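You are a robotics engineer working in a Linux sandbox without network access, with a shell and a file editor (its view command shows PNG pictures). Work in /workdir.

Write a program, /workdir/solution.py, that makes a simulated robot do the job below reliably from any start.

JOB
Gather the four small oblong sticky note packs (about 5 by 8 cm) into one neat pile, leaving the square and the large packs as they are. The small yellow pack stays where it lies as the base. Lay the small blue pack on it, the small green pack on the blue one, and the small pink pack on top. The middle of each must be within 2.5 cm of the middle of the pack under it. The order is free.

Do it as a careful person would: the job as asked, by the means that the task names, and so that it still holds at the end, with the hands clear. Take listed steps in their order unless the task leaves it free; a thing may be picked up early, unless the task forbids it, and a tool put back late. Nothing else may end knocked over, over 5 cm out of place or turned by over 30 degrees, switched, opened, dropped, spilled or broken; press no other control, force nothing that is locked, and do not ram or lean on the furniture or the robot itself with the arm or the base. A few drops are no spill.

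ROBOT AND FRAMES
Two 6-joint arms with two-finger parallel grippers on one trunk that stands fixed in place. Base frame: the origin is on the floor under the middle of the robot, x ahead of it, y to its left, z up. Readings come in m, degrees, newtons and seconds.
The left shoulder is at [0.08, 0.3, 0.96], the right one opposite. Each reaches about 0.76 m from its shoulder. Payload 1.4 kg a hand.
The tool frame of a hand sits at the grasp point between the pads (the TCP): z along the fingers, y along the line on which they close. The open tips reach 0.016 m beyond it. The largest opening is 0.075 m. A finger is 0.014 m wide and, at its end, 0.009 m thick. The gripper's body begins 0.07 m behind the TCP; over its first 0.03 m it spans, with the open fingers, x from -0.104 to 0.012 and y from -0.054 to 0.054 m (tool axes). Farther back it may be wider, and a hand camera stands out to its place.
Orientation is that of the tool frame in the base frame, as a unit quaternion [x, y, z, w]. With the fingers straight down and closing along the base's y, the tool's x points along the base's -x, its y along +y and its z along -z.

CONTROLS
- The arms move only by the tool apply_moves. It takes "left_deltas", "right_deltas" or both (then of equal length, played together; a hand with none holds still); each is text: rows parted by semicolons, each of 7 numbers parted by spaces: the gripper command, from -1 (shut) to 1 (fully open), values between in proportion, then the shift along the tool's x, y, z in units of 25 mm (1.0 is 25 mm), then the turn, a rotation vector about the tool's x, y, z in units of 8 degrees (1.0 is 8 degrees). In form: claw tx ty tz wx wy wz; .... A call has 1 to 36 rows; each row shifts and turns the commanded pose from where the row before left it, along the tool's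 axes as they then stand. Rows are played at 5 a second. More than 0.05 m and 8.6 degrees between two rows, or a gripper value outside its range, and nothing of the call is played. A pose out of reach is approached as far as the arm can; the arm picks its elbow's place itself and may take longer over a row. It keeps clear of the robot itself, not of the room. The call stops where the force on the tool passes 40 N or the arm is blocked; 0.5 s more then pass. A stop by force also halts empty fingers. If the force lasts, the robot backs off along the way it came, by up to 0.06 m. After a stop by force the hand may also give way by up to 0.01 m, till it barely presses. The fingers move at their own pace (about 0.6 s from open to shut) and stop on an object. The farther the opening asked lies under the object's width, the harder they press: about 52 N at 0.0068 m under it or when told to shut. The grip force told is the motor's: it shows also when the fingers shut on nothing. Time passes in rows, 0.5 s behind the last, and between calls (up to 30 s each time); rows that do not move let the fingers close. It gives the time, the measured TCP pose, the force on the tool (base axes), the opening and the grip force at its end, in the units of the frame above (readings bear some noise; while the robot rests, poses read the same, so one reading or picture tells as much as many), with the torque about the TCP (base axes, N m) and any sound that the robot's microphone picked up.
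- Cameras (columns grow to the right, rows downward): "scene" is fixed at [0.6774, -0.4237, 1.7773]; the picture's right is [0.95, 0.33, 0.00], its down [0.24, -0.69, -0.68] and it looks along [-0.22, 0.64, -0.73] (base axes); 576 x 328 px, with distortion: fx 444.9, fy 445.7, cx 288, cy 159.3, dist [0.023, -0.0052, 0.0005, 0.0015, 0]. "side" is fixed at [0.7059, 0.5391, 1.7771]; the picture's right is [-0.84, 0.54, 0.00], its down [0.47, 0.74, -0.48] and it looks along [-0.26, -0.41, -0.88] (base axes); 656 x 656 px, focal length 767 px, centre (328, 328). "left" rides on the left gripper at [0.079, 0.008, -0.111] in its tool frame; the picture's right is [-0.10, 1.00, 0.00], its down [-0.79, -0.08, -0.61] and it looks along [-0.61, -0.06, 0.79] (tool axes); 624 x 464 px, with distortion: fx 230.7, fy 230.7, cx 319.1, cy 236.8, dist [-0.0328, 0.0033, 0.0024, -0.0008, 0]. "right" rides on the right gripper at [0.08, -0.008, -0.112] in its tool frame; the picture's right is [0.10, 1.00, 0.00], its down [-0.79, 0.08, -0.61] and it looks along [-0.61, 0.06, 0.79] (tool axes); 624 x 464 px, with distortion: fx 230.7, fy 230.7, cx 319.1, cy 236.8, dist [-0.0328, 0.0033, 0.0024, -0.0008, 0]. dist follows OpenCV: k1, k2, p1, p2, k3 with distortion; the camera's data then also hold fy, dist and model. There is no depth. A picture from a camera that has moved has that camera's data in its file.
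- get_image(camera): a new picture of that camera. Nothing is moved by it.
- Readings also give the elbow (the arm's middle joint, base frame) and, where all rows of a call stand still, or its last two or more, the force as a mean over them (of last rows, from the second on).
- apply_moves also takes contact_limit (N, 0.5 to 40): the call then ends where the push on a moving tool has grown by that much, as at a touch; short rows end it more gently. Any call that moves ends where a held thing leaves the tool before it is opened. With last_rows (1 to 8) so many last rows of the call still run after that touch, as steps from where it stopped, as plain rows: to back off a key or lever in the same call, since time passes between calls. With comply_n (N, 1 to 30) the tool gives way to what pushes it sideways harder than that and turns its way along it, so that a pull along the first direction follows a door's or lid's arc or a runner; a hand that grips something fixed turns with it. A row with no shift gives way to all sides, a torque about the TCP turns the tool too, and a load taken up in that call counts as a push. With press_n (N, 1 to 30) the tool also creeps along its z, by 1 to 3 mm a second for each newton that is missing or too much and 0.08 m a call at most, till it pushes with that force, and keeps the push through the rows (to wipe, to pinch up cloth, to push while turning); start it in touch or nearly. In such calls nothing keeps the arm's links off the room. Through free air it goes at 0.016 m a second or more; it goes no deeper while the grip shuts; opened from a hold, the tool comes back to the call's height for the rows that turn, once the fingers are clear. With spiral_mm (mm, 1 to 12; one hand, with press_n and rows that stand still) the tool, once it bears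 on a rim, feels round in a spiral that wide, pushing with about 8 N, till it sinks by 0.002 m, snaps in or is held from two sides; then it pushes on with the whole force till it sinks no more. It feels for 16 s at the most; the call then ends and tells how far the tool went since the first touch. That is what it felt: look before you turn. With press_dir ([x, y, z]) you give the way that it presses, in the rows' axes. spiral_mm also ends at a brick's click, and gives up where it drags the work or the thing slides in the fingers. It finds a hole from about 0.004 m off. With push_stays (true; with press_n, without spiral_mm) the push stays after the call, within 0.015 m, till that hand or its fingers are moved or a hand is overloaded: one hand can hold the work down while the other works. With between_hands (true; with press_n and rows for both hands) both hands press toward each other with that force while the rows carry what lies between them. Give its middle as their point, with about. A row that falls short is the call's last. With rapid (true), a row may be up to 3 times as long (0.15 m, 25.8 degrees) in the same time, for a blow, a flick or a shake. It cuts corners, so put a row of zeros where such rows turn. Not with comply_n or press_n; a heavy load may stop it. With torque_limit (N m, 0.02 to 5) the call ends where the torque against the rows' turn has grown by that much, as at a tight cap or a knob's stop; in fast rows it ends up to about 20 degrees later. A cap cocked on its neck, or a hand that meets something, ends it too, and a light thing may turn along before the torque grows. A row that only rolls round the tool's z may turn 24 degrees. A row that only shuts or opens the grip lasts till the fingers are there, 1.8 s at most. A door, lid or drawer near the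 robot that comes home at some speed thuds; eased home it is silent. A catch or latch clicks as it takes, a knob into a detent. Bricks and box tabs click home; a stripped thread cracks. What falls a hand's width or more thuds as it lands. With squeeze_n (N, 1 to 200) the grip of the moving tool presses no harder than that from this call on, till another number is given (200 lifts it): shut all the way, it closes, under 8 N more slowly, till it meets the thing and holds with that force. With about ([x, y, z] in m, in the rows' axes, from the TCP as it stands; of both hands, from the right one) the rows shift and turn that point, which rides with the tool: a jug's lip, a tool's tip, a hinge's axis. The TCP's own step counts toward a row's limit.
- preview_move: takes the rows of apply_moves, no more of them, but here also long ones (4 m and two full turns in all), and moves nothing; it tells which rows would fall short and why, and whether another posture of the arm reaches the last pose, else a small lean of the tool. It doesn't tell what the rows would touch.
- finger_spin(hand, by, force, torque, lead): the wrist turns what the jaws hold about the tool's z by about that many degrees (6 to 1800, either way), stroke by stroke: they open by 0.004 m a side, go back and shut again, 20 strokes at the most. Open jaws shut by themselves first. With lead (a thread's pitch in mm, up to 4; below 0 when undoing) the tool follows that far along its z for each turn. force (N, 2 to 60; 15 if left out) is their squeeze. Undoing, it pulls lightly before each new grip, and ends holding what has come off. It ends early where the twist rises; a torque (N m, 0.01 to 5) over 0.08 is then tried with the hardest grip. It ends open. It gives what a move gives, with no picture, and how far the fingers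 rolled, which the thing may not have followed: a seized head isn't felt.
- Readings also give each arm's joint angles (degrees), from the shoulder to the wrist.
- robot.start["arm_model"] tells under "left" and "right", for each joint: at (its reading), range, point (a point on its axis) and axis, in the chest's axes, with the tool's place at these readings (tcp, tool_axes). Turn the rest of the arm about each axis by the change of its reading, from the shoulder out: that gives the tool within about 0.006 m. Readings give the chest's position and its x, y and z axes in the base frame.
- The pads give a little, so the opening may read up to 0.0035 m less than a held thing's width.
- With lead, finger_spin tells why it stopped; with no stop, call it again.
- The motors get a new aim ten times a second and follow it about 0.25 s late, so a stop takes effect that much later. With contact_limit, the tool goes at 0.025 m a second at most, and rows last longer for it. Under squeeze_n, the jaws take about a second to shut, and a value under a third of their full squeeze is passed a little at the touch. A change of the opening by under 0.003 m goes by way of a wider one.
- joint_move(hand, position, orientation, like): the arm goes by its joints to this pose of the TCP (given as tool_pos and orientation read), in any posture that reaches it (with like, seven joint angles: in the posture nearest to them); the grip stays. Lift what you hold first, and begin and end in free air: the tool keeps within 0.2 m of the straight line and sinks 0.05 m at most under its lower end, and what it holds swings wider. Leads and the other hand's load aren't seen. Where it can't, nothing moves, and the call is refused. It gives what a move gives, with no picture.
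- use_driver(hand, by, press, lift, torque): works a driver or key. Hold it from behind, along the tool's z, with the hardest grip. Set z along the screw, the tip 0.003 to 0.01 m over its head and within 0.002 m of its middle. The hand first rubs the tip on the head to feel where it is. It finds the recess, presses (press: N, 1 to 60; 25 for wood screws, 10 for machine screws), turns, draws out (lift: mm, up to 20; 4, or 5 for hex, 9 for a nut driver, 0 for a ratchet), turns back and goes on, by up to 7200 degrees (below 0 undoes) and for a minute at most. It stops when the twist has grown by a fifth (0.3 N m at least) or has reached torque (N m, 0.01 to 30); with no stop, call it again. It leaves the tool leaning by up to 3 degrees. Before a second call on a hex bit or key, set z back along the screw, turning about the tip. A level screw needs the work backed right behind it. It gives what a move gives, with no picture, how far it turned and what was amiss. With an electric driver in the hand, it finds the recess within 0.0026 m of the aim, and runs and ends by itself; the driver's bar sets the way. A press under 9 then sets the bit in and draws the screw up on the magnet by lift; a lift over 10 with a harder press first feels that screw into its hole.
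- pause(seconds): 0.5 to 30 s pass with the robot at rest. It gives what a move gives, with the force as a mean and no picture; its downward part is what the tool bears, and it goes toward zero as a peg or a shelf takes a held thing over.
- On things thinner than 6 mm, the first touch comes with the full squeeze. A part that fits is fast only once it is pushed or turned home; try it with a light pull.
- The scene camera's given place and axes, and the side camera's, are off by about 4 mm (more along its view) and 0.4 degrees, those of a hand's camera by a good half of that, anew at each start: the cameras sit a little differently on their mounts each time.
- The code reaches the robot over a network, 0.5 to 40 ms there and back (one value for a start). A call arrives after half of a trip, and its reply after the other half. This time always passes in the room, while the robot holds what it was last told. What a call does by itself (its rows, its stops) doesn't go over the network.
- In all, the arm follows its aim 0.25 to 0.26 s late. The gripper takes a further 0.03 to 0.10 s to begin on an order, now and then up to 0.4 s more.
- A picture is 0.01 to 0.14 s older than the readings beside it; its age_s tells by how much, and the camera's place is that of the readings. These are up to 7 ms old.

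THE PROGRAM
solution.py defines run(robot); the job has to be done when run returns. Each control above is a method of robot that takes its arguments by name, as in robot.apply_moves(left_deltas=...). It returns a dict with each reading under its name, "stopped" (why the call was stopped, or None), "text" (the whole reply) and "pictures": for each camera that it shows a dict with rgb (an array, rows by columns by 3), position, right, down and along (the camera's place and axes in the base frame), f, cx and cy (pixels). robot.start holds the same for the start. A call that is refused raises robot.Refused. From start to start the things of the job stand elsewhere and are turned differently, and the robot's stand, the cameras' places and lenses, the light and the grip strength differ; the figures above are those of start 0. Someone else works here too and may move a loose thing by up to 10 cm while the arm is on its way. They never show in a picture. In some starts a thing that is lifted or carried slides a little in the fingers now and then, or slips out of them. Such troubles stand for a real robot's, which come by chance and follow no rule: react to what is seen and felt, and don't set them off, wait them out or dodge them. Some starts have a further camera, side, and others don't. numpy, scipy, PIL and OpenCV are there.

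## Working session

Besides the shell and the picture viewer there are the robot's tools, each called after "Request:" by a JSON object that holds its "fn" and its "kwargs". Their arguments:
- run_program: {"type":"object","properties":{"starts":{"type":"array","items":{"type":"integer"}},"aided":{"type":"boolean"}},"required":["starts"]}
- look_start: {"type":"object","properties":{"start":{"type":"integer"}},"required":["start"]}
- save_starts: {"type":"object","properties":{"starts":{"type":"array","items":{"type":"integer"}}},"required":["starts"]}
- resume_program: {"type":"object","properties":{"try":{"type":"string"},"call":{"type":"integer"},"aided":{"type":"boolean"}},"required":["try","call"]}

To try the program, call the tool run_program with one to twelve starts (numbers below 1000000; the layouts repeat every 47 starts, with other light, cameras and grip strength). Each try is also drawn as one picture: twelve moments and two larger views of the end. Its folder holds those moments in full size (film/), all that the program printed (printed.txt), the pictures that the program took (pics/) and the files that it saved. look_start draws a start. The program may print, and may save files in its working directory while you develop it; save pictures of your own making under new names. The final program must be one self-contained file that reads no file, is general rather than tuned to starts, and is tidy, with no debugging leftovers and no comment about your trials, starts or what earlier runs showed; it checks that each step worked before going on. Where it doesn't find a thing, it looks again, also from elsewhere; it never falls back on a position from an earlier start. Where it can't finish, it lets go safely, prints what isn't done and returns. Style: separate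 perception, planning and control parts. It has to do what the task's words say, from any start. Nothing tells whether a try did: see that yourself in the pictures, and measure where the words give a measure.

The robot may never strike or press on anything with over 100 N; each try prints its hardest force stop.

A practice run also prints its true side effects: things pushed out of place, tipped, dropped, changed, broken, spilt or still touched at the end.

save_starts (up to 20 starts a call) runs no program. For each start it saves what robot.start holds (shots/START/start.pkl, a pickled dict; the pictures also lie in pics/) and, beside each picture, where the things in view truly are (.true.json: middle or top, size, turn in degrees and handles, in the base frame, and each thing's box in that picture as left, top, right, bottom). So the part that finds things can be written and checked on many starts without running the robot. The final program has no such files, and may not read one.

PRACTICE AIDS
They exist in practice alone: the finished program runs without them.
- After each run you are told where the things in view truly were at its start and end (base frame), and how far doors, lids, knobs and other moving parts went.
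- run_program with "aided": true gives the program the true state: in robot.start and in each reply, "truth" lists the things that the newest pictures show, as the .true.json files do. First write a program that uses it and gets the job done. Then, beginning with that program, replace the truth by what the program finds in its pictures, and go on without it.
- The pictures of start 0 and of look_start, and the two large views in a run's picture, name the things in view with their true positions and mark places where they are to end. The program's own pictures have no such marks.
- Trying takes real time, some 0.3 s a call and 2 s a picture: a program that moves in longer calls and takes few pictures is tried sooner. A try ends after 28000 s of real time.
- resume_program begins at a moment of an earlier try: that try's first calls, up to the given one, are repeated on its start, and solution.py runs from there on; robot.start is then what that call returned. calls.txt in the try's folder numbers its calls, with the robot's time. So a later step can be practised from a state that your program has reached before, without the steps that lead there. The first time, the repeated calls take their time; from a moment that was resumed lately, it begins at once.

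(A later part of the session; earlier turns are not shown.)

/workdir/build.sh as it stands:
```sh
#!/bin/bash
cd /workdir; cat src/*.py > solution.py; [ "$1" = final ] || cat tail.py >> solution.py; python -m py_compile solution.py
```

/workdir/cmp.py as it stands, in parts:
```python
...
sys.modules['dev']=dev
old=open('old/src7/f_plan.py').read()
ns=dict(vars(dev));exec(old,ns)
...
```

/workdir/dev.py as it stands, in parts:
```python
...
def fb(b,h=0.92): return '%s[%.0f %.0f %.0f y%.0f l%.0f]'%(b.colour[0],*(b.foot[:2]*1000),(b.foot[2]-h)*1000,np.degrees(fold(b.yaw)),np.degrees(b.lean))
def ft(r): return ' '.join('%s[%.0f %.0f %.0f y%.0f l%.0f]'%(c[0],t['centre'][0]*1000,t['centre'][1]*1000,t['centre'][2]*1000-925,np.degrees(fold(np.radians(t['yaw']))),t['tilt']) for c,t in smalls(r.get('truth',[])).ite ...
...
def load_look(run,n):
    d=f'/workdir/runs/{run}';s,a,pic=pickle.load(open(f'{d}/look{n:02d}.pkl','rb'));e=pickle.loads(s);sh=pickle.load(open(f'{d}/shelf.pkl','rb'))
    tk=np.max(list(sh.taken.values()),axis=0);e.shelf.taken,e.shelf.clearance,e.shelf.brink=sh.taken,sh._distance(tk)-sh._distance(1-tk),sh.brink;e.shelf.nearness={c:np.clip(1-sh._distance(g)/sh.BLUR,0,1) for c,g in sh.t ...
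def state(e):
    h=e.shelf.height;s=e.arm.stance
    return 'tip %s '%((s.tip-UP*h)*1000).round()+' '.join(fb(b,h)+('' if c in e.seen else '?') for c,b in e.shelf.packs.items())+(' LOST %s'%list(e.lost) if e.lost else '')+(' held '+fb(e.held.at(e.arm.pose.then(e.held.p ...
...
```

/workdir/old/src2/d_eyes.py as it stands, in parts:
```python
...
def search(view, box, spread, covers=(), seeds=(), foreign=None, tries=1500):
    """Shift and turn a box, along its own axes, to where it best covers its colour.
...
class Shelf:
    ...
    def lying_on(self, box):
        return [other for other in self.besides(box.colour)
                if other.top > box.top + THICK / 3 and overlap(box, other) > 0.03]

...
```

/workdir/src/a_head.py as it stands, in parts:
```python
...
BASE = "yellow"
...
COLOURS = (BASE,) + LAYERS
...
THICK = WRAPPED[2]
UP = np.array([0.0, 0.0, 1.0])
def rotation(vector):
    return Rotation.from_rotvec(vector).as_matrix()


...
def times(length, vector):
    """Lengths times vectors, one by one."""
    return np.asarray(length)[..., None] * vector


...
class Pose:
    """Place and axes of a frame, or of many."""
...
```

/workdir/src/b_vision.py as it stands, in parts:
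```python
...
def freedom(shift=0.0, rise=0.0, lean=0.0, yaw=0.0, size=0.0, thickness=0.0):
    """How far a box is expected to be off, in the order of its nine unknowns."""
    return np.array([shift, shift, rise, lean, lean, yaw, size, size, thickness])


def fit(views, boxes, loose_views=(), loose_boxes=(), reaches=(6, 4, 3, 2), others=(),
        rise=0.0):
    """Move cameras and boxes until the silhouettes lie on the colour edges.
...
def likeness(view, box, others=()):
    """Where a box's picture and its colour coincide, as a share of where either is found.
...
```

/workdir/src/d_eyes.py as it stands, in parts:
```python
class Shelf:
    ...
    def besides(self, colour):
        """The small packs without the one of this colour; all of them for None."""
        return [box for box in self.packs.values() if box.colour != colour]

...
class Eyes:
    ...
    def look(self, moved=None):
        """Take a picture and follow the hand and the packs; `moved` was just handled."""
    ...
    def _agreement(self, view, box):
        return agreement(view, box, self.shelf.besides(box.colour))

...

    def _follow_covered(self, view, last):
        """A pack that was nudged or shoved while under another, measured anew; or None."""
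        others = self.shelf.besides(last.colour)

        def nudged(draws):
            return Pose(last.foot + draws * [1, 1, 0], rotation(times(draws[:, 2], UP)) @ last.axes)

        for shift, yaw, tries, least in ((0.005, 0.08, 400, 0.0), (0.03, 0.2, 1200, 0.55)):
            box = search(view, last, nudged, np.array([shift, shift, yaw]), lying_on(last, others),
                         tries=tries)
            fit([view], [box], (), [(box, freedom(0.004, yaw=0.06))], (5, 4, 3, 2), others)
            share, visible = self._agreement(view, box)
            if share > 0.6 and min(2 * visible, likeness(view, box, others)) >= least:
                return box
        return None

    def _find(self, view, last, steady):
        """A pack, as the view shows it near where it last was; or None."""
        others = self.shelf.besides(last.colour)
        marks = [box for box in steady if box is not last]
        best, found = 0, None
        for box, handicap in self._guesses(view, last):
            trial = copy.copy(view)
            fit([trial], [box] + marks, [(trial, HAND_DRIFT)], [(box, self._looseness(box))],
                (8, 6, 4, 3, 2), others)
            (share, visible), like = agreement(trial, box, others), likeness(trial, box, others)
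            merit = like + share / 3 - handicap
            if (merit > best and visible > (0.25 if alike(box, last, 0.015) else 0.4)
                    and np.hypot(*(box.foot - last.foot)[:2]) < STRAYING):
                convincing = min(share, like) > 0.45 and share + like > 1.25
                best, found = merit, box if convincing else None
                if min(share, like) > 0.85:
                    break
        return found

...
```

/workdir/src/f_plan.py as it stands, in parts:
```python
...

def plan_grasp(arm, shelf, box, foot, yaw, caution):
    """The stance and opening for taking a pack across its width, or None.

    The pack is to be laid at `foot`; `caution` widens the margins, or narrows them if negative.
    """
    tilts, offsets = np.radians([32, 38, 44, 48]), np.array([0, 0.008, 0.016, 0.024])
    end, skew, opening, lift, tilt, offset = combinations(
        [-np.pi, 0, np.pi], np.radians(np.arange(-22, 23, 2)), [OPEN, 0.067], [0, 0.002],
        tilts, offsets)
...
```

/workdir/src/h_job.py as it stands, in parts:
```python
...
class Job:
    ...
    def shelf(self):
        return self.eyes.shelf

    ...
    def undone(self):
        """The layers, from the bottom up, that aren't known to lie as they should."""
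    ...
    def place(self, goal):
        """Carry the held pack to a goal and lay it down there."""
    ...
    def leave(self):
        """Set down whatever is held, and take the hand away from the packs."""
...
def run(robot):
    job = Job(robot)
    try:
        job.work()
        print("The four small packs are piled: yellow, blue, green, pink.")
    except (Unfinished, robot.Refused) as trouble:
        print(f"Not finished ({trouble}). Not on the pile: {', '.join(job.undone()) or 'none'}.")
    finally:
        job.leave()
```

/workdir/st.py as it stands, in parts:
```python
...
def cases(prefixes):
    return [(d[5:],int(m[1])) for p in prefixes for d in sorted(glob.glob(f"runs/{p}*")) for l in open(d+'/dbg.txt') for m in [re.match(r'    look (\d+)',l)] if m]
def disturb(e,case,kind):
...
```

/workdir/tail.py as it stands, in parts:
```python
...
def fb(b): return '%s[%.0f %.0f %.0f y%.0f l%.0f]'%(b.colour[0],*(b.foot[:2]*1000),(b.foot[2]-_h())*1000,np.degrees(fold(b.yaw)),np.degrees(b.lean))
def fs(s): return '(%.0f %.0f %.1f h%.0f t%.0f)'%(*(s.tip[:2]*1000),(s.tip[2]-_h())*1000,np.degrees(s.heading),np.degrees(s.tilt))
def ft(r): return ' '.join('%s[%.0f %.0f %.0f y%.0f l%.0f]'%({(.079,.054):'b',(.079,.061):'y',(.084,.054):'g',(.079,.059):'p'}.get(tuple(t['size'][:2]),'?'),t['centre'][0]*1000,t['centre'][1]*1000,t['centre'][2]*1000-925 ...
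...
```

```bash
cd /workdir && python - <<'EOF'
D='src/d_eyes.py'
s=open(D).read()
i=s.index('    def _follow_covered');j=s.index('    def _find(')
s=s[:i]+'''    def _follow_covered(self, view, last):
        """A covered pack, measured anew where it was or else under its cover; or None."""
        others = self.shelf.besides(last.colour)
        covers = lying_on(last, others)

        def near(place, spread, tries, least):
            def poses(draws):
                draws = np.clip(draws, -2.5 * spread, 2.5 * spread)
                return Pose([*place[:2], last.foot[2]] + draws * [1, 1, 0],
                            rotation(times(draws[:, 2], UP)) @ last.axes)

            box = search(view, last, poses, spread, covers, tries=tries)
            fit([view], [box], (), [(box, freedom(0.004, yaw=0.06))], (5, 4, 3, 2), others)
            share, visible = self._agreement(view, box)
            if DEBUG: print('  ',fb(box),'share %.2f vis %.2f like %.2f'%(share,visible,likeness(view,box,others)))
            convincing = share > 0.6 and min(2 * visible, likeness(view, box, others)) >= least
            return box if convincing else None

        box = near(last.foot, np.array([0.005, 0.005, 0.08]), 400, 0.0)
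        if box is None and covers:
            cover = min(covers, key=lambda other: other.foot[2])
            box = near(cover.foot, np.array([0.01, 0.01, 0.15]), 800, 0.4)
        return box

'''+s[j:]
open(D,'w').write(s)
EOF
cat > fc.py <<'EOF'
from dev import *
import dev
sys.modules['dev']=dev;dev.DEBUG=True
for n in (38,39,40,44,45,46):
    e,a,pic=load_look('035_start207',n);print(n,ft(pic));e.look(*a);print('   =>',state(e))
EOF
OMP_NUM_THREADS=1 python fc.py
```

```text
38 b[611 368 10 y-43 l0] y[610 379 0 y-79 l0] g[605 356 20 y-60 l0] p[602 317 58 y-47 l1]
   b[608 327 14 y-49 l0] share 0.00 vis 0.16 like 0.00
   b[607 356 14 y-47 l0] share 0.77 vis 0.55 like 0.71
   y[602 342 4 y-84 l0] share 0.11 vis 0.30 like 0.03
   y[610 368 4 y-83 l0] share 1.00 vis 0.38 like 0.82
   => tip [580. 329.  59.] y[610 368 -0 y-83 l0] b[606 356 10 y-46 l0] g[602 342 20 y-64 l0] held p[594 311 60 y-51 l1]
39 b[611 368 10 y-43 l0] y[610 379 0 y-79 l0] g[605 356 20 y-60 l0] p[610 346 55 y-44 l1]
   b[608 334 14 y-45 l0] share 0.00 vis 0.28 like 0.03
   b[606 357 14 y-46 l0] share 0.86 vis 0.55 like 0.58
   y[603 343 4 y-83 l0] share 0.00 vis 0.28 like 0.03
   y[610 368 4 y-83 l0] share 1.00 vis 0.35 like 0.87
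   => tip [587. 357.  56.] y[610 368 -0 y-83 l0] b[606 357 10 y-46 l0] g[600 342 20 y-64 l0] held p[602 340 57 y-48 l0]
40 b[611 368 10 y-43 l0] y[610 379 0 y-79 l0] g[605 356 20 y-60 l0] p[611 346 31 y-44 l0]
   b[608 336 14 y-51 l0] share 0.00 vis 0.25 like 0.00
   b[606 356 14 y-44 l0] share 0.71 vis 0.41 like 0.43
   y[593 350 4 y87 l0] share 0.00 vis 0.50 like 0.43
   y[604 372 4 y86 l0] share 0.41 vis 0.57 like 0.41
   => tip [559. 337.  77.] y[599 338 -0 y-84 l0]? b[607 357 10 y-45 l0] g[601 342 20 y-64 l0] p[609 336 30 y-47 l0]
44 b[611 368 10 y-43 l0] y[610 379 0 y-79 l0] g[605 356 20 y-60 l0] p[509 281 0 y-1 l0]
   b[608 339 14 y-44 l0] share 0.00 vis 0.46 like 0.00
   b[611 355 14 y-65 l0] share 0.05 vis 0.53 like 0.24
   y[599 345 4 y89 l0] share 0.17 vis 0.44 like 0.07
   y[595 346 4 y84 l0] share 0.10 vis 0.49 like 0.13
   => tip [466. 278.  76.] y[599 338 -0 y-84 l0]? b[596 327 10 y-44 l0]? g[602 342 20 y-63 l0] p[508 275 0 y-3 l0]
45 b[611 368 10 y-43 l0] y[610 379 0 y-79 l0] g[605 356 20 y-60 l0] p[509 281 0 y-1 l0]
   b[608 334 14 y-48 l0] share 0.00 vis 0.23 like 0.00
   b[607 356 14 y-44 l0] share 0.88 vis 0.40 like 0.52
   y[599 350 4 y-87 l0] share 0.00 vis 0.47 like 0.25
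   y[611 369 4 y-82 l0] share 0.84 vis 0.50 like 0.52
   => tip [614. 398.  58.] y[611 368 -0 y-82 l0] b[607 356 10 y-44 l0] g[602 343 20 y-63 l0] p[508 275 0 y-3 l0]?
46 b[611 368 10 y-43 l0] y[610 379 0 y-79 l0] g[605 356 20 y-60 l0] p[509 281 0 y-1 l0]
   b[608 334 14 y-50 l0] share 0.00 vis 0.20 like 0.00
   b[607 356 14 y-44 l0] share 0.84 vis 0.40 like 0.52
   y[598 350 4 y-88 l0] share 0.00 vis 0.48 like 0.25
   y[610 368 4 y-82 l0] share 0.84 vis 0.50 like 0.53
   => tip [618. 403.  52.] y[610 368 -0 y-82 l0] b[606 356 10 y-44 l0] g[602 342 20 y-63 l0] p[508 275 0 y-3 l0]?
```

```bash
cd /workdir && sed -i '/if DEBUG:/d' src/d_eyes.py && export OMP_NUM_THREADS=1 && cat > gp.py <<'EOF'
from dev import *
import dev,re
from st import cases
sys.modules['dev']=dev
ns=dict(vars(dev));exec(open('old/src7/f_plan.py').read(),ns)
n=0;same=0
for d in sorted(glob.glob('runs/029_*')+glob.glob('runs/03[0235]_*')):
    run=d.split('/')[1];L=open(d+'/dbg.txt').read().split('\n');want=None
    for l in L:
        m=re.match(r'== (pick|push) (\w)',l)
        if m: want=[c for c in COLOURS if c[0]==m[2]][0]
        m=re.match(r'    look (\d+)',l)
        if m and want:
            if run=='035_start207' and int(m[1])>37: break
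            e,a,pic=load_look(run,int(m[1]));P=e.shelf.packs;c,want=want,None
            if c not in P or BASE not in P: continue
            f=P[BASE].foot+UP*THICK*COLOURS.index(c);r=[g(e.arm,e.shelf,P[c],f,P[BASE].yaw,0) for g in (ns['plan_grasp'],plan_grasp)];n+=1
            t=[x and '(%.0f %.0f %.1f h%.0f t%.0f)'%(*x[0].tip[:2]*1000,(x[0].tip[2]-e.shelf.height)*1000,*np.degrees([x[0].heading,x[0].tilt])) for x in r]
            if t[0]==t[1]: same+=1
            else: print(run,m[1],fb(P[c],e.shelf.height),*t)
print(n,same)
EOF
python gp.py; python al.py 032 035_start20[689] 035_start2[16] 035_start3 | cut -c1-300
```

```text
029_start30 5 g[592 30 -0 y-74 l0] (588 46 1.5 h-56 t48) (586 54 1.5 h-70 t48)
029_start31 4 b[552 290 0 y-39 l0] (539 300 1.5 h-23 t44) (533 305 1.5 h-39 t44)
029_start31 6 b[552 290 0 y-37 l0] (540 300 1.5 h-21 t44) (533 304 1.5 h-37 t44)
029_start31 9 b[551 287 0 y-34 l0] (538 296 1.5 h-22 t44) (531 301 1.5 h-34 t44)
029_start31 11 b[553 289 0 y-36 l0] (540 299 1.5 h-20 t44) (533 304 1.5 h-36 t44)
029_start31 13 b[553 289 0 y-36 l0] (540 299 1.5 h-22 t44) (533 304 1.5 h-36 t44)
029_start31 15 b[552 290 0 y-37 l0] (540 299 1.5 h-21 t44) (533 304 1.5 h-37 t44)
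029_start31 17 b[552 289 0 y-36 l0] (539 299 1.5 h-20 t44) (533 303 1.5 h-36 t44)
029_start31 19 b[552 290 0 y-36 l0] (540 299 1.5 h-20 t44) (533 304 1.5 h-36 t44)
029_start31 21 b[552 289 0 y-36 l0] (540 299 1.5 h-20 t44) (533 304 1.5 h-36 t44)
029_start31 23 b[552 290 0 y-36 l0] (539 299 1.5 h-22 t44) (533 304 1.5 h-36 t44)
029_start31 25 b[552 290 0 y-36 l0] (539 299 1.5 h-20 t44) (533 304 1.5 h-36 t44)
029_start31 27 b[552 290 0 y-37 l0] (540 299 1.5 h-21 t44) (533 304 1.5 h-37 t44)
029_start31 29 b[553 289 0 y-35 l0] (540 298 1.5 h-21 t44) (533 303 1.5 h-35 t44)
029_start31 31 b[552 289 0 y-36 l0] (539 299 1.5 h-22 t44) (533 304 1.5 h-36 t44)
029_start31 34 b[551 287 0 y-34 l0] (538 296 1.5 h-22 t44) (531 300 1.5 h-32 t44)
029_start31 36 b[552 289 0 y-36 l0] (539 299 1.5 h-20 t44) (533 303 1.5 h-36 t44)
029_start31 38 b[552 289 0 y-36 l0] (539 299 1.5 h-20 t44) (533 303 1.5 h-36 t44)
029_start31 40 b[552 289 0 y-36 l0] (539 299 1.5 h-22 t44) (533 303 1.5 h-36 t44)
029_start31 42 b[552 289 0 y-36 l0] (539 298 1.5 h-22 t44) (533 303 1.5 h-36 t44)
029_start31 45 b[551 286 0 y-34 l0] (538 295 1.5 h-24 t44) (531 300 1.5 h-34 t44)
029_start31 47 b[552 289 0 y-35 l0] (539 298 1.5 h-21 t44) (533 303 1.5 h-35 t44)
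029_start31 49 b[552 289 0 y-36 l0] (539 299 1.5 h-20 t44) (533 304 1.5 h-36 t44)
029_start31 51 b[552 289 0 y-36 l0] (539 299 1.5 h-22 t44) (533 303 1.5 h-36 t44)
029_start31 54 b[551 287 0 y-34 l0] (537 295 1.5 h-22 t44) (531 300 1.5 h-34 t44)
029_start31 56 b[552 289 0 y-36 l0] (539 298 1.5 h-22 t44) (533 303 1.5 h-36 t44)
029_start31 58 b[552 289 0 y-36 l0] (539 298 1.5 h-22 t44) (533 303 1.5 h-36 t44)
029_start31 60 b[552 288 0 y-36 l0] (539 298 1.5 h-22 t44) (533 302 1.5 h-36 t44)
029_start31 62 b[552 289 0 y-36 l0] (539 299 1.5 h-22 t44) (533 303 1.5 h-36 t44)
029_start31 64 b[552 289 0 y-35 l0] (539 298 1.5 h-21 t44) (533 303 1.5 h-35 t44)
029_start31 66 b[552 289 0 y-36 l0] (539 298 1.5 h-22 t44) (532 303 1.5 h-36 t44)
033_start202 6 g[536 49 0 y48 l0] (536 49 1.5 h30 t44) (536 49 1.5 h32 t44)
035_start206 4 b[576 398 10 y-43 l0] (564 409 11.5 h-29 t44) (576 398 13.5 h-41 t44)
035_start206 7 b[578 399 10 y-29 l0] (564 407 11.5 h-25 t44) (578 399 13.5 h-27 t44)
035_start206 10 b[579 399 10 y-24 l0] (565 405 11.5 h-22 t44) (579 399 13.5 h-22 t44)
035_start207 4 g[499 2 -0 y-88 l0] (498 18 1.5 h-70 t44) (498 26 1.5 h-80 t44)
035_start207 7 g[497 -8 0 y-71 l0] (491 7 1.5 h-57 t44) (489 15 1.5 h-71 t44)
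035_start207 16 p[590 320 30 y-47 l0] (590 320 31.5 h-47 t44) (590 320 33.5 h-45 t44)
035_start207 20 g[589 311 20 y-49 l0] None (589 311 23.5 h-47 t44)
035_start207 29 p[599 321 30 y-49 l0] (594 327 31.5 h-51 t48) (599 321 33.5 h-45 t44)
035_start207 32 g[600 317 20 y-60 l0] (588 337 21.5 h-44 t44) (600 317 23.5 h-54 t48)
035_start207 36 p[533 294 0 y-43 l0] (521 305 1.5 h-23 t44) (515 310 1.5 h-31 t44)
035_start208 8 g[560 273 20 y-53 l0] None (560 273 23.5 h-51 t44)
035_start208 16 p[556 313 30 y-21 l0] (541 319 31.5 h-19 t44) (556 313 33.5 h-19 t44)
035_start309 7 b[680 -218 10 y30 l0] (666 -226 11.5 h16 t48) (673 -222 13.5 h26 t48)
231 186
295 looks, t 2.32 lost: [(('035_start208', 10), ['green'])]
unseen moved []
('032_start74', 10) pink err 16.0 yaw 90 lean 0 seen True changed 19
('032_start169', 8) green err 41.8 yaw 3 lean 18 seen True changed 40
('032_start215', 2) pink err 30.9 yaw 2 lean 0 seen True changed 33
('035_start208', 11) green err 19.3 yaw 1 lean 0 seen True changed -1
('035_start206', 8) green err 8.8 yaw 1 lean 0 seen True changed 2
('032_start74', 12) pink err 7.0 yaw 1 lean 0 seen True changed 3
('032_start121', 12) green err 6.7 yaw 6 lean 0 seen True changed 6
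('032_start74', 16) pink err 6.5 yaw 3 lean 0 seen True changed 2
('035_start309', 3) yellow err 5.9 yaw 1 lean 0 seen True changed 2
('032_start215', 12) green err 5.1 yaw 6 lean 0 seen True changed 6
('032_start74', 15) pink err 5.8 yaw 3 lean 0 seen True changed -1
('035_start309', 14) pink err 5.3 yaw 1 lean 0 seen True changed 2
('035_start263', 7) pink err 5.3 yaw 1 lean 0 seen True changed 4
('035_start216', 20) green err 5.2 yaw 4 lean 0 seen True changed 6
('035_start263', 4) blue err 5.2 yaw 1 lean 0 seen True changed -1
('035_start216', 9) blue err 5.2 yaw 1 lean 0 seen True changed -1
```

```bash
cd /workdir && ./build.sh && awk 'length>100{print FILENAME": "FNR}' src/*.py; grep -n "^SLIPS\|^FAKE\|NOSIDE=" tail.py
```

```text
8:VERBOSE=True;NOSIDE=False
84:FAKE=False
122:SLIPS=4
```

Request:
{"fn": "run_program", "kwargs": {"starts": [207,204,310,31,44,46,30,37], "aided": true}}

```text
start 207: the program ran to its end; ended at 245 s after 144 calls; force stops 0; side effects: none; picture: runs/038_start207/film.png
truly, at the start (base frame, m): small sticky note pack middle [0.515, 0.2, 0.925], turned 149.0 degrees; small sticky note pack middle [0.592, 0.332, 0.925], turned -82.0 degrees; small sticky note pack middle [0.498, 0.002, 0.925], turned -88.0 degrees; small sticky note pack middle [0.482, 0.333, 0.925], turned 34.0 degrees; bottle cap middle [0.495, 0.315, 0.826], turned -87.0 degrees; bottle cap middle [0.495, 0.251, 0.826], turned -91.0 degrees; bottle cap middle [0.495, 0.188, 0.826], turned -89.0 degrees; face mask pouch middle [0.536, -0.238, 1.003], turned -94.0 degrees; rice wine bottle middle [0.495, 0.315, 0.731], turned -87.0 degrees; face mask pouch middle [0.543, -0.346, 1.001], turned -98.0 degrees; rice wine bottle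 middle [0.495, 0.251, 0.731], turned -91.0 degrees; bottle cap middle [0.495, 0.124, 0.826], turned -94.0 degrees; bottle cap middle [0.547, 0.208, 0.826], turned -90.0 degrees; rice wine bottle middle [0.495, 0.188, 0.731], turned -89.0 degrees; bottle cap middle [0.547, 0.143, 0.826], turned -86.0 degrees; extra large sticky note pack middle [0.535, 0.486, 0.925], turned -73.0 degrees
truly, at the end (base frame, m): small sticky note pack middle [0.594, 0.328, 0.935], turned 128.0 degrees; small sticky note pack middle [0.592, 0.332, 0.925], turned -82.0 degrees; small sticky note pack middle [0.598, 0.328, 0.945], turned -51.0 degrees; small sticky note pack middle [0.597, 0.328, 0.956], turned -48.0 degrees; extra large sticky note pack middle [0.535, 0.486, 0.925], turned -73.0 degrees; large sticky note pack middle [0.527, 0.51, 0.935], turned -82.0 degrees; large sticky note pack middle [0.687, 0.344, 0.925], turned -84.0 degrees; large sticky note pack middle [0.693, 0.229, 0.935], turned -90.0 degrees; large sticky note pack middle [0.688, 0.222, 0.925], turned -85.0 degrees; face mask pouch middle [0.536, -0.238, 1.003], turned -94.0 degrees; face mask pouch middle [0.543, -0.346, 1.001], turned -98.0 degrees; square sticky note pack middle [0.641, 0.5, 0.925], turned -105.0 degrees; bottle cap middle [0.547, 0.208, 0.826], turned -90.0 degrees; bottle cap middle [0.495, 0.188, 0.826], turned -89.0 degrees; face mask pouch middle [0.587, -0.221, 0.998], turned -92.0 degrees; bottle cap middle [0.547, 0.143, 0.826], turned -86.0 degrees
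The four small packs are piled: yellow, blue, green, pink.

start 204: the program ran to its end; ended at 311 s after 172 calls; force stops 0; side effects: none; picture: runs/038_start204/film.png
truly, at the start (base frame, m): small sticky note pack middle [0.562, 0.25, 0.925], turned 64.0 degrees; small sticky note pack middle [0.64, 0.394, 0.925], turned 105.0 degrees; small sticky note pack middle [0.587, 0.141, 0.925], turned 32.0 degrees; small sticky note pack middle [0.527, 0.407, 0.925], turned -178.0 degrees; bottle cap middle [0.545, 0.301, 0.826], turned -91.0 degrees; bottle cap middle [0.545, 0.238, 0.826], turned -89.0 degrees; bottle cap middle [0.545, 0.365, 0.826], turned -87.0 degrees; bottle cap middle [0.545, 0.174, 0.826], turned -94.0 degrees; bottle cap middle [0.597, 0.258, 0.826], turned -90.0 degrees; rice wine bottle middle [0.545, 0.301, 0.731], turned -91.0 degrees; bottle cap middle [0.597, 0.193, 0.826], turned -86.0 degrees; rice wine bottle middle [0.545, 0.238, 0.731], turned -89.0 degrees; rice wine bottle middle [0.545, 0.365, 0.731], turned -87.0 degrees; bottle cap middle [0.545, 0.111, 0.826], turned -85.0 degrees; rice wine bottle middle [0.545, 0.174, 0.731], turned -94.0 degrees; rice wine bottle middle [0.597, 0.258, 0.731], turned -90.0 degrees
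truly, at the end (base frame, m): small sticky note pack middle [0.64, 0.393, 0.935], turned -32.0 degrees; small sticky note pack middle [0.64, 0.394, 0.925], turned 105.0 degrees; small sticky note pack middle [0.634, 0.393, 0.945], turned -19.0 degrees; small sticky note pack middle [0.637, 0.397, 0.956], turned 161.0 degrees; extra large sticky note pack middle [0.585, 0.536, 0.925], turned -73.0 degrees; large sticky note pack middle [0.577, 0.56, 0.935], turned -82.0 degrees; large sticky note pack middle [0.737, 0.394, 0.925], turned -84.0 degrees; bottle cap middle [0.545, 0.238, 0.826], turned -89.0 degrees; bottle cap middle [0.597, 0.258, 0.826], turned -90.0 degrees; large sticky note pack middle [0.743, 0.279, 0.935], turned -90.0 degrees; large sticky note pack middle [0.738, 0.272, 0.925], turned -85.0 degrees; square sticky note pack middle [0.691, 0.55, 0.925], turned -105.0 degrees; face mask pouch middle [0.593, -0.296, 1.001], turned -98.0 degrees; bottle cap middle [0.597, 0.193, 0.826], turned -86.0 degrees; bottle cap middle [0.545, 0.174, 0.826], turned -94.0 degrees; face mask pouch middle [0.586, -0.188, 1.003], turned -94.0 degrees
The four small packs are piled: yellow, blue, green, pink.

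start 310: the program ran to its end; ended at 269 s after 124 calls; force stops 0; side effects: none; picture: runs/038_start310/film.png
truly, at the start (base frame, m): small sticky note pack middle [0.52, -0.281, 0.925], turned 126.0 degrees; small sticky note pack middle [0.689, -0.219, 0.925], turned -127.0 degrees; small sticky note pack middle [0.488, -0.377, 0.925], turned -25.0 degrees; small sticky note pack middle [0.608, -0.139, 0.925], turned -103.0 degrees; bottle cap middle [0.384, -0.387, 0.826], turned -135.0 degrees; bottle cap middle [0.473, -0.297, 0.826], turned -139.0 degrees; bottle cap middle [0.339, -0.432, 0.826], turned -131.0 degrees; bottle cap middle [0.518, -0.252, 0.826], turned -134.0 degrees; rice wine bottle middle [0.429, -0.342, 0.731], turned -130.0 degrees; bottle cap middle [0.387, -0.458, 0.826], turned -138.0 degrees; rice wine bottle middle [0.384, -0.387, 0.731], turned -135.0 degrees; rice wine bottle middle [0.473, -0.297, 0.731], turned -139.0 degrees; rice wine bottle middle [0.339, -0.432, 0.731], turned -131.0 degrees; square sticky note pack middle [0.427, -0.471, 0.925], turned -138.0 degrees; bottle cap middle [0.563, -0.208, 0.826], turned -136.0 degrees; rice wine bottle middle [0.432, -0.412, 0.731], turned -131.0 degrees
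truly, at the end (base frame, m): small sticky note pack middle [0.693, -0.219, 0.935], turned -159.0 degrees; small sticky note pack middle [0.69, -0.219, 0.925], turned -127.0 degrees; small sticky note pack middle [0.689, -0.224, 0.945], turned 18.0 degrees; small sticky note pack middle [0.695, -0.221, 0.956], turned -162.0 degrees; bottle cap middle [0.518, -0.252, 0.826], turned -134.0 degrees; bottle cap middle [0.563, -0.208, 0.826], turned -136.0 degrees; bottle cap middle [0.569, -0.275, 0.826], turned -135.0 degrees; large sticky note pack middle [0.688, -0.363, 0.935], turned -135.0 degrees; large sticky note pack middle [0.679, -0.365, 0.925], turned -130.0 degrees; large sticky note pack middle [0.589, -0.463, 0.936], turned -139.0 degrees; large sticky note pack middle [0.582, -0.458, 0.925], turned -138.0 degrees; bottle cap middle [0.608, -0.163, 0.826], turned -132.0 degrees; square sticky note pack middle [0.427, -0.471, 0.925], turned -138.0 degrees; large sticky note pack middle [0.764, -0.278, 0.925], turned -129.0 degrees; large sticky note pack middle [0.498, -0.547, 0.935], turned -139.0 degrees; large sticky note pack middle [0.496, -0.54, 0.925], turned -139.0 degrees
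The four small packs are piled: yellow, blue, green, pink.

start 31: the program ran to its end; ended at 181 s after 93 calls; force stops 0; side effects: none; picture: runs/038_start31/film.png
truly, at the start (base frame, m): small sticky note pack middle [0.476, 0.198, 0.925], turned 177.0 degrees; small sticky note pack middle [0.592, 0.332, 0.925], turned -82.0 degrees; small sticky note pack middle [0.51, 0.098, 0.925], turned -39.0 degrees; small sticky note pack middle [0.484, 0.324, 0.925], turned 67.0 degrees; bottle cap middle [0.495, 0.315, 0.826], turned -87.0 degrees; bottle cap middle [0.495, 0.251, 0.826], turned -91.0 degrees; bottle cap middle [0.495, 0.188, 0.826], turned -89.0 degrees; face mask pouch middle [0.536, -0.238, 1.003], turned -94.0 degrees; face mask pouch middle [0.543, -0.346, 1.001], turned -98.0 degrees; rice wine bottle middle [0.495, 0.315, 0.731], turned -87.0 degrees; rice wine bottle middle [0.495, 0.251, 0.731], turned -91.0 degrees; bottle cap middle [0.495, 0.124, 0.826], turned -94.0 degrees; bottle cap middle [0.547, 0.208, 0.826], turned -90.0 degrees; rice wine bottle middle [0.495, 0.188, 0.731], turned -89.0 degrees; lid middle [0.51, 0.435, 0.722], turned -100.0 degrees; bottle cap middle [0.547, 0.143, 0.826], turned -86.0 degrees
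truly, at the end (base frame, m): small sticky note pack middle [0.597, 0.336, 0.935], turned 132.0 degrees; small sticky note pack middle [0.592, 0.332, 0.925], turned -82.0 degrees; small sticky note pack middle [0.593, 0.342, 0.945], turned -45.0 degrees; small sticky note pack middle [0.594, 0.338, 0.956], turned -35.0 degrees; extra large sticky note pack middle [0.535, 0.486, 0.925], turned -73.0 degrees; large sticky note pack middle [0.527, 0.51, 0.935], turned -82.0 degrees; bottle cap middle [0.495, 0.315, 0.826], turned -87.0 degrees; large sticky note pack middle [0.687, 0.344, 0.925], turned -84.0 degrees; bottle cap middle [0.495, 0.251, 0.826], turned -91.0 degrees; large sticky note pack middle [0.693, 0.229, 0.935], turned -90.0 degrees; face mask pouch middle [0.536, -0.238, 1.003], turned -94.0 degrees; large sticky note pack middle [0.688, 0.222, 0.925], turned -85.0 degrees; face mask pouch middle [0.543, -0.346, 1.001], turned -98.0 degrees; bottle cap middle [0.547, 0.208, 0.826], turned -90.0 degrees; square sticky note pack middle [0.641, 0.5, 0.925], turned -105.0 degrees; bottle cap middle [0.495, 0.188, 0.826], turned -89.0 degrees
The four small packs are piled: yellow, blue, green, pink.

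start 44: the program ran to its end; ended at 315 s after 186 calls; force stops 0; side effects: none; picture: runs/038_start44/film.png
truly, at the start (base frame, m): small sticky note pack middle [0.642, 0.183, 0.925], turned 83.0 degrees; small sticky note pack middle [0.692, 0.332, 0.925], turned -82.0 degrees; small sticky note pack middle [0.587, 0.036, 0.925], turned 83.0 degrees; small sticky note pack middle [0.589, 0.33, 0.925], turned 38.0 degrees; bottle cap middle [0.595, 0.251, 0.826], turned -91.0 degrees; bottle cap middle [0.595, 0.188, 0.826], turned -89.0 degrees; face mask pouch middle [0.636, -0.238, 1.003], turned -94.0 degrees; face mask pouch middle [0.643, -0.346, 1.001], turned -98.0 degrees; rice wine bottle middle [0.595, 0.315, 0.731], turned -87.0 degrees; rice wine bottle middle [0.595, 0.251, 0.731], turned -91.0 degrees; bottle cap middle [0.595, 0.124, 0.826], turned -94.0 degrees; bottle cap middle [0.647, 0.208, 0.826], turned -90.0 degrees; rice wine bottle middle [0.595, 0.188, 0.731], turned -89.0 degrees; lid middle [0.61, 0.435, 0.722], turned -100.0 degrees; bottle cap middle [0.647, 0.143, 0.826], turned -86.0 degrees; extra large sticky note pack middle [0.635, 0.486, 0.925], turned -73.0 degrees
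truly, at the end (base frame, m): small sticky note pack middle [0.693, 0.329, 0.935], turned 160.0 degrees; small sticky note pack middle [0.692, 0.332, 0.925], turned -82.0 degrees; small sticky note pack middle [0.699, 0.333, 0.945], turned 163.0 degrees; small sticky note pack middle [0.699, 0.331, 0.956], turned -15.0 degrees; extra large sticky note pack middle [0.635, 0.486, 0.925], turned -73.0 degrees; large sticky note pack middle [0.627, 0.51, 0.935], turned -82.0 degrees; face mask pouch middle [0.636, -0.238, 1.003], turned -94.0 degrees; bottle cap middle [0.595, 0.251, 0.826], turned -91.0 degrees; face mask pouch middle [0.643, -0.346, 1.001], turned -98.0 degrees; bottle cap middle [0.595, 0.188, 0.826], turned -89.0 degrees; bottle cap middle [0.647, 0.208, 0.826], turned -90.0 degrees; large sticky note pack middle [0.787, 0.344, 0.925], turned -84.0 degrees; face mask pouch middle [0.687, -0.221, 0.998], turned -92.0 degrees; bottle cap middle [0.595, -0.066, 0.826], turned -86.0 degrees; large sticky note pack middle [0.793, 0.229, 0.935], turned -90.0 degrees; square sticky note pack middle [0.741, 0.5, 0.925], turned -105.0 degrees
The four small packs are piled: yellow, blue, green, pink.

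start 46: the program ran to its end; ended at 277 s after 146 calls; force stops 0; side effects: none; picture: runs/038_start46/film.png
truly, at the start (base frame, m): small sticky note pack middle [0.582, 0.191, 0.925], turned 129.0 degrees; small sticky note pack middle [0.692, 0.332, 0.925], turned -82.0 degrees; small sticky note pack middle [0.657, 0.082, 0.925], turned -45.0 degrees; small sticky note pack middle [0.583, 0.346, 0.925], turned -156.0 degrees; bottle cap middle [0.595, 0.315, 0.826], turned -87.0 degrees; bottle cap middle [0.595, 0.251, 0.826], turned -91.0 degrees; bottle cap middle [0.595, 0.188, 0.826], turned -89.0 degrees; face mask pouch middle [0.636, -0.238, 1.003], turned -94.0 degrees; rice wine bottle middle [0.595, 0.315, 0.731], turned -87.0 degrees; face mask pouch middle [0.643, -0.346, 1.001], turned -98.0 degrees; rice wine bottle middle [0.595, 0.251, 0.731], turned -91.0 degrees; bottle cap middle [0.595, 0.124, 0.826], turned -94.0 degrees; bottle cap middle [0.647, 0.208, 0.826], turned -90.0 degrees; rice wine bottle middle [0.595, 0.188, 0.731], turned -89.0 degrees; lid middle [0.61, 0.435, 0.722], turned -100.0 degrees; bottle cap middle [0.647, 0.143, 0.826], turned -86.0 degrees
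truly, at the end (base frame, m): small sticky note pack middle [0.695, 0.332, 0.935], turned 165.0 degrees; small sticky note pack middle [0.692, 0.332, 0.925], turned -82.0 degrees; small sticky note pack middle [0.696, 0.335, 0.945], turned 1.0 degrees; small sticky note pack middle [0.702, 0.337, 0.956], turned -177.0 degrees; extra large sticky note pack middle [0.635, 0.486, 0.925], turned -73.0 degrees; large sticky note pack middle [0.627, 0.51, 0.935], turned -82.0 degrees; bottle cap middle [0.595, 0.315, 0.826], turned -87.0 degrees; bottle cap middle [0.595, 0.251, 0.826], turned -91.0 degrees; face mask pouch middle [0.636, -0.238, 1.003], turned -94.0 degrees; face mask pouch middle [0.643, -0.346, 1.001], turned -98.0 degrees; bottle cap middle [0.595, 0.188, 0.826], turned -89.0 degrees; bottle cap middle [0.647, 0.208, 0.826], turned -90.0 degrees; large sticky note pack middle [0.787, 0.344, 0.925], turned -84.0 degrees; face mask pouch middle [0.687, -0.221, 0.998], turned -92.0 degrees; bottle cap middle [0.595, -0.066, 0.826], turned -86.0 degrees; bottle cap middle [0.595, 0.124, 0.826], turned -94.0 degrees
The four small packs are piled: yellow, blue, green, pink.

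start 30: the program ran to its end; ended at 277 s after 146 calls; force stops 0; side effects: none; picture: runs/038_start30/film.png
truly, at the start (base frame, m): small sticky note pack middle [0.651, 0.233, 0.925], turned -45.0 degrees; small sticky note pack middle [0.689, 0.357, 0.925], turned 83.0 degrees; small sticky note pack middle [0.592, 0.037, 0.925], turned -75.0 degrees; small sticky note pack middle [0.594, 0.385, 0.925], turned -90.0 degrees; bottle cap middle [0.595, 0.238, 0.826], turned -89.0 degrees; bottle cap middle [0.595, 0.174, 0.826], turned -94.0 degrees; bottle cap middle [0.647, 0.258, 0.826], turned -90.0 degrees; face mask pouch middle [0.643, -0.296, 1.001], turned -98.0 degrees; rice wine bottle middle [0.595, 0.301, 0.731], turned -91.0 degrees; rice wine bottle middle [0.595, 0.238, 0.731], turned -89.0 degrees; rice wine bottle middle [0.595, 0.365, 0.731], turned -87.0 degrees; bottle cap middle [0.647, 0.193, 0.826], turned -86.0 degrees; face mask pouch middle [0.636, -0.188, 1.003], turned -94.0 degrees; bottle cap middle [0.595, 0.111, 0.826], turned -85.0 degrees; rice wine bottle middle [0.595, 0.174, 0.731], turned -94.0 degrees; rice wine bottle middle [0.647, 0.258, 0.731], turned -90.0 degrees
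truly, at the end (base frame, m): small sticky note pack middle [0.688, 0.36, 0.935], turned 22.0 degrees; small sticky note pack middle [0.689, 0.357, 0.925], turned 83.0 degrees; small sticky note pack middle [0.687, 0.358, 0.945], turned 20.0 degrees; small sticky note pack middle [0.691, 0.363, 0.956], turned -160.0 degrees; face mask pouch middle [0.643, -0.296, 1.001], turned -98.0 degrees; extra large sticky note pack middle [0.635, 0.536, 0.925], turned -73.0 degrees; bottle cap middle [0.595, 0.238, 0.826], turned -89.0 degrees; large sticky note pack middle [0.627, 0.56, 0.935], turned -82.0 degrees; face mask pouch middle [0.636, -0.188, 1.003], turned -94.0 degrees; bottle cap middle [0.647, 0.258, 0.826], turned -90.0 degrees; bottle cap middle [0.595, 0.174, 0.826], turned -94.0 degrees; large sticky note pack middle [0.787, 0.394, 0.925], turned -84.0 degrees; bottle cap middle [0.647, 0.193, 0.826], turned -86.0 degrees; large sticky note pack middle [0.793, 0.279, 0.935], turned -90.0 degrees; large sticky note pack middle [0.788, 0.272, 0.925], turned -85.0 degrees; arm sleeve pack middle [0.66, -0.426, 1.016], turned -92.0 degrees
The four small packs are piled: yellow, blue, green, pink.

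start 37: the program ran to its end; ended at 332 s after 168 calls; force stops 0; side effects: none; picture: runs/038_start37/film.png
truly, at the start (base frame, m): small sticky note pack middle [0.59, 0.195, 0.925], turned -161.0 degrees; small sticky note pack middle [0.692, 0.332, 0.925], turned -82.0 degrees; small sticky note pack middle [0.647, 0.097, 0.925], turned -14.0 degrees; small sticky note pack middle [0.594, 0.335, 0.925], turned -90.0 degrees; bottle cap middle [0.595, 0.315, 0.826], turned -87.0 degrees; bottle cap middle [0.595, 0.251, 0.826], turned -91.0 degrees; bottle cap middle [0.595, 0.188, 0.826], turned -89.0 degrees; face mask pouch middle [0.636, -0.238, 1.003], turned -94.0 degrees; face mask pouch middle [0.643, -0.346, 1.001], turned -98.0 degrees; rice wine bottle middle [0.595, 0.315, 0.731], turned -87.0 degrees; rice wine bottle middle [0.595, 0.251, 0.731], turned -91.0 degrees; bottle cap middle [0.595, 0.124, 0.826], turned -94.0 degrees; bottle cap middle [0.647, 0.208, 0.826], turned -90.0 degrees; rice wine bottle middle [0.595, 0.188, 0.731], turned -89.0 degrees; lid middle [0.61, 0.435, 0.722], turned -100.0 degrees; bottle cap middle [0.647, 0.143, 0.826], turned -86.0 degrees
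truly, at the end (base frame, m): small sticky note pack middle [0.698, 0.337, 0.935], turned 168.0 degrees; small sticky note pack middle [0.694, 0.332, 0.925], turned -82.0 degrees; small sticky note pack middle [0.696, 0.335, 0.945], turned -1.0 degrees; small sticky note pack middle [0.7, 0.34, 0.956], turned 179.0 degrees; extra large sticky note pack middle [0.635, 0.486, 0.925], turned -73.0 degrees; large sticky note pack middle [0.627, 0.51, 0.935], turned -82.0 degrees; bottle cap middle [0.595, 0.251, 0.826], turned -91.0 degrees; face mask pouch middle [0.636, -0.238, 1.003], turned -94.0 degrees; face mask pouch middle [0.643, -0.346, 1.001], turned -98.0 degrees; bottle cap middle [0.595, 0.188, 0.826], turned -89.0 degrees; bottle cap middle [0.647, 0.208, 0.826], turned -90.0 degrees; large sticky note pack middle [0.787, 0.344, 0.925], turned -84.0 degrees; bottle cap middle [0.595, 0.124, 0.826], turned -94.0 degrees; face mask pouch middle [0.687, -0.221, 0.998], turned -92.0 degrees; large sticky note pack middle [0.793, 0.229, 0.935], turned -90.0 degrees; square sticky note pack middle [0.741, 0.5, 0.925], turned -105.0 degrees
The four small packs are piled: yellow, blue, green, pink.
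```

```bash
cd /workdir && python sm.py 038
```

```text
038_start30 S lag -23..16 | 3/10 2/10 6/11 y0 |  Sc kb pl SLIP i kb pl SLIP i kb pl SLIP i kg pl i kp pl SLIP i kp pl i i L
038_start31 S lag -14..4 | 6/10 7/10 4/11 y0 |  Sc kb pl SLIP i kg pl SLIP i kp pl SLIP i i L
038_start37 S lag -19..28 | 6/10 3/10 6/11 y2 |  Sc kb pl SLIP i kb pl SLIP i kb pl i kg pl SLIP i kg pl SLIP i PUSHp kp pl i i L
038_start44 S lag -22..9 | 3/10 7/10 2/11 y0 |  Sc PUSHb kb pl SLIP i kb pl SLIP i PUSHg kg pl SLIP i kg pl SLIP i kg pl i kp pl i i L
038_start46 S lag -15..20 | 3/10 3/10 6/11 y0 |  Sc kb pl SLIP i kg pl SLIP SLIP i kg pl SLIP SLIP i kg pl SLIP i kg pl i kp pl i i L
038_start204 S lag -12..10 | 1/10 6/10 5/11 y0 |  Sc kb pl SLIP i kb pl SLIP i kb pl SLIP i kb pl SLIP i kb pl i kg pl i kp pl i i L
038_start207 S lag -17..36 | 4/10 4/10 1/11 y0 |  Sc kb pl SLIP i kg pl SLIP i kg pl SLIP i kg pl SLIP i kg pl SLIP i kp pl i i L
038_start310 S lag -22..17 | 3/10 6/10 7/11 y1 |  Sc kb pl i kg pl SLIP i kp pl SLIP SLIP SLIP i kp pl i i L
```

```bash
cd /workdir && python - <<'EOF'
H='src/h_job.py'
s=open(H).read()
i=s.index('    except (Unfinished, robot.Refused)')
s=s[:i]+'''    except Exception as trouble:     # whatever it is, the hand must still let go and draw back
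        print(f"Not finished ({trouble}). Not on the pile: {', '.join(job.undone()) or 'none'}.")
    job.leave()
'''
open(H,'w').write(s)
EOF
sed -i 's/^FAKE=False/FAKE=True/; s/NOSIDE=False/NOSIDE=True/; s/^SLIPS=4/SLIPS=3/' tail.py; ./build.sh; cp -r src old/src9
```

```text
(no output)
```

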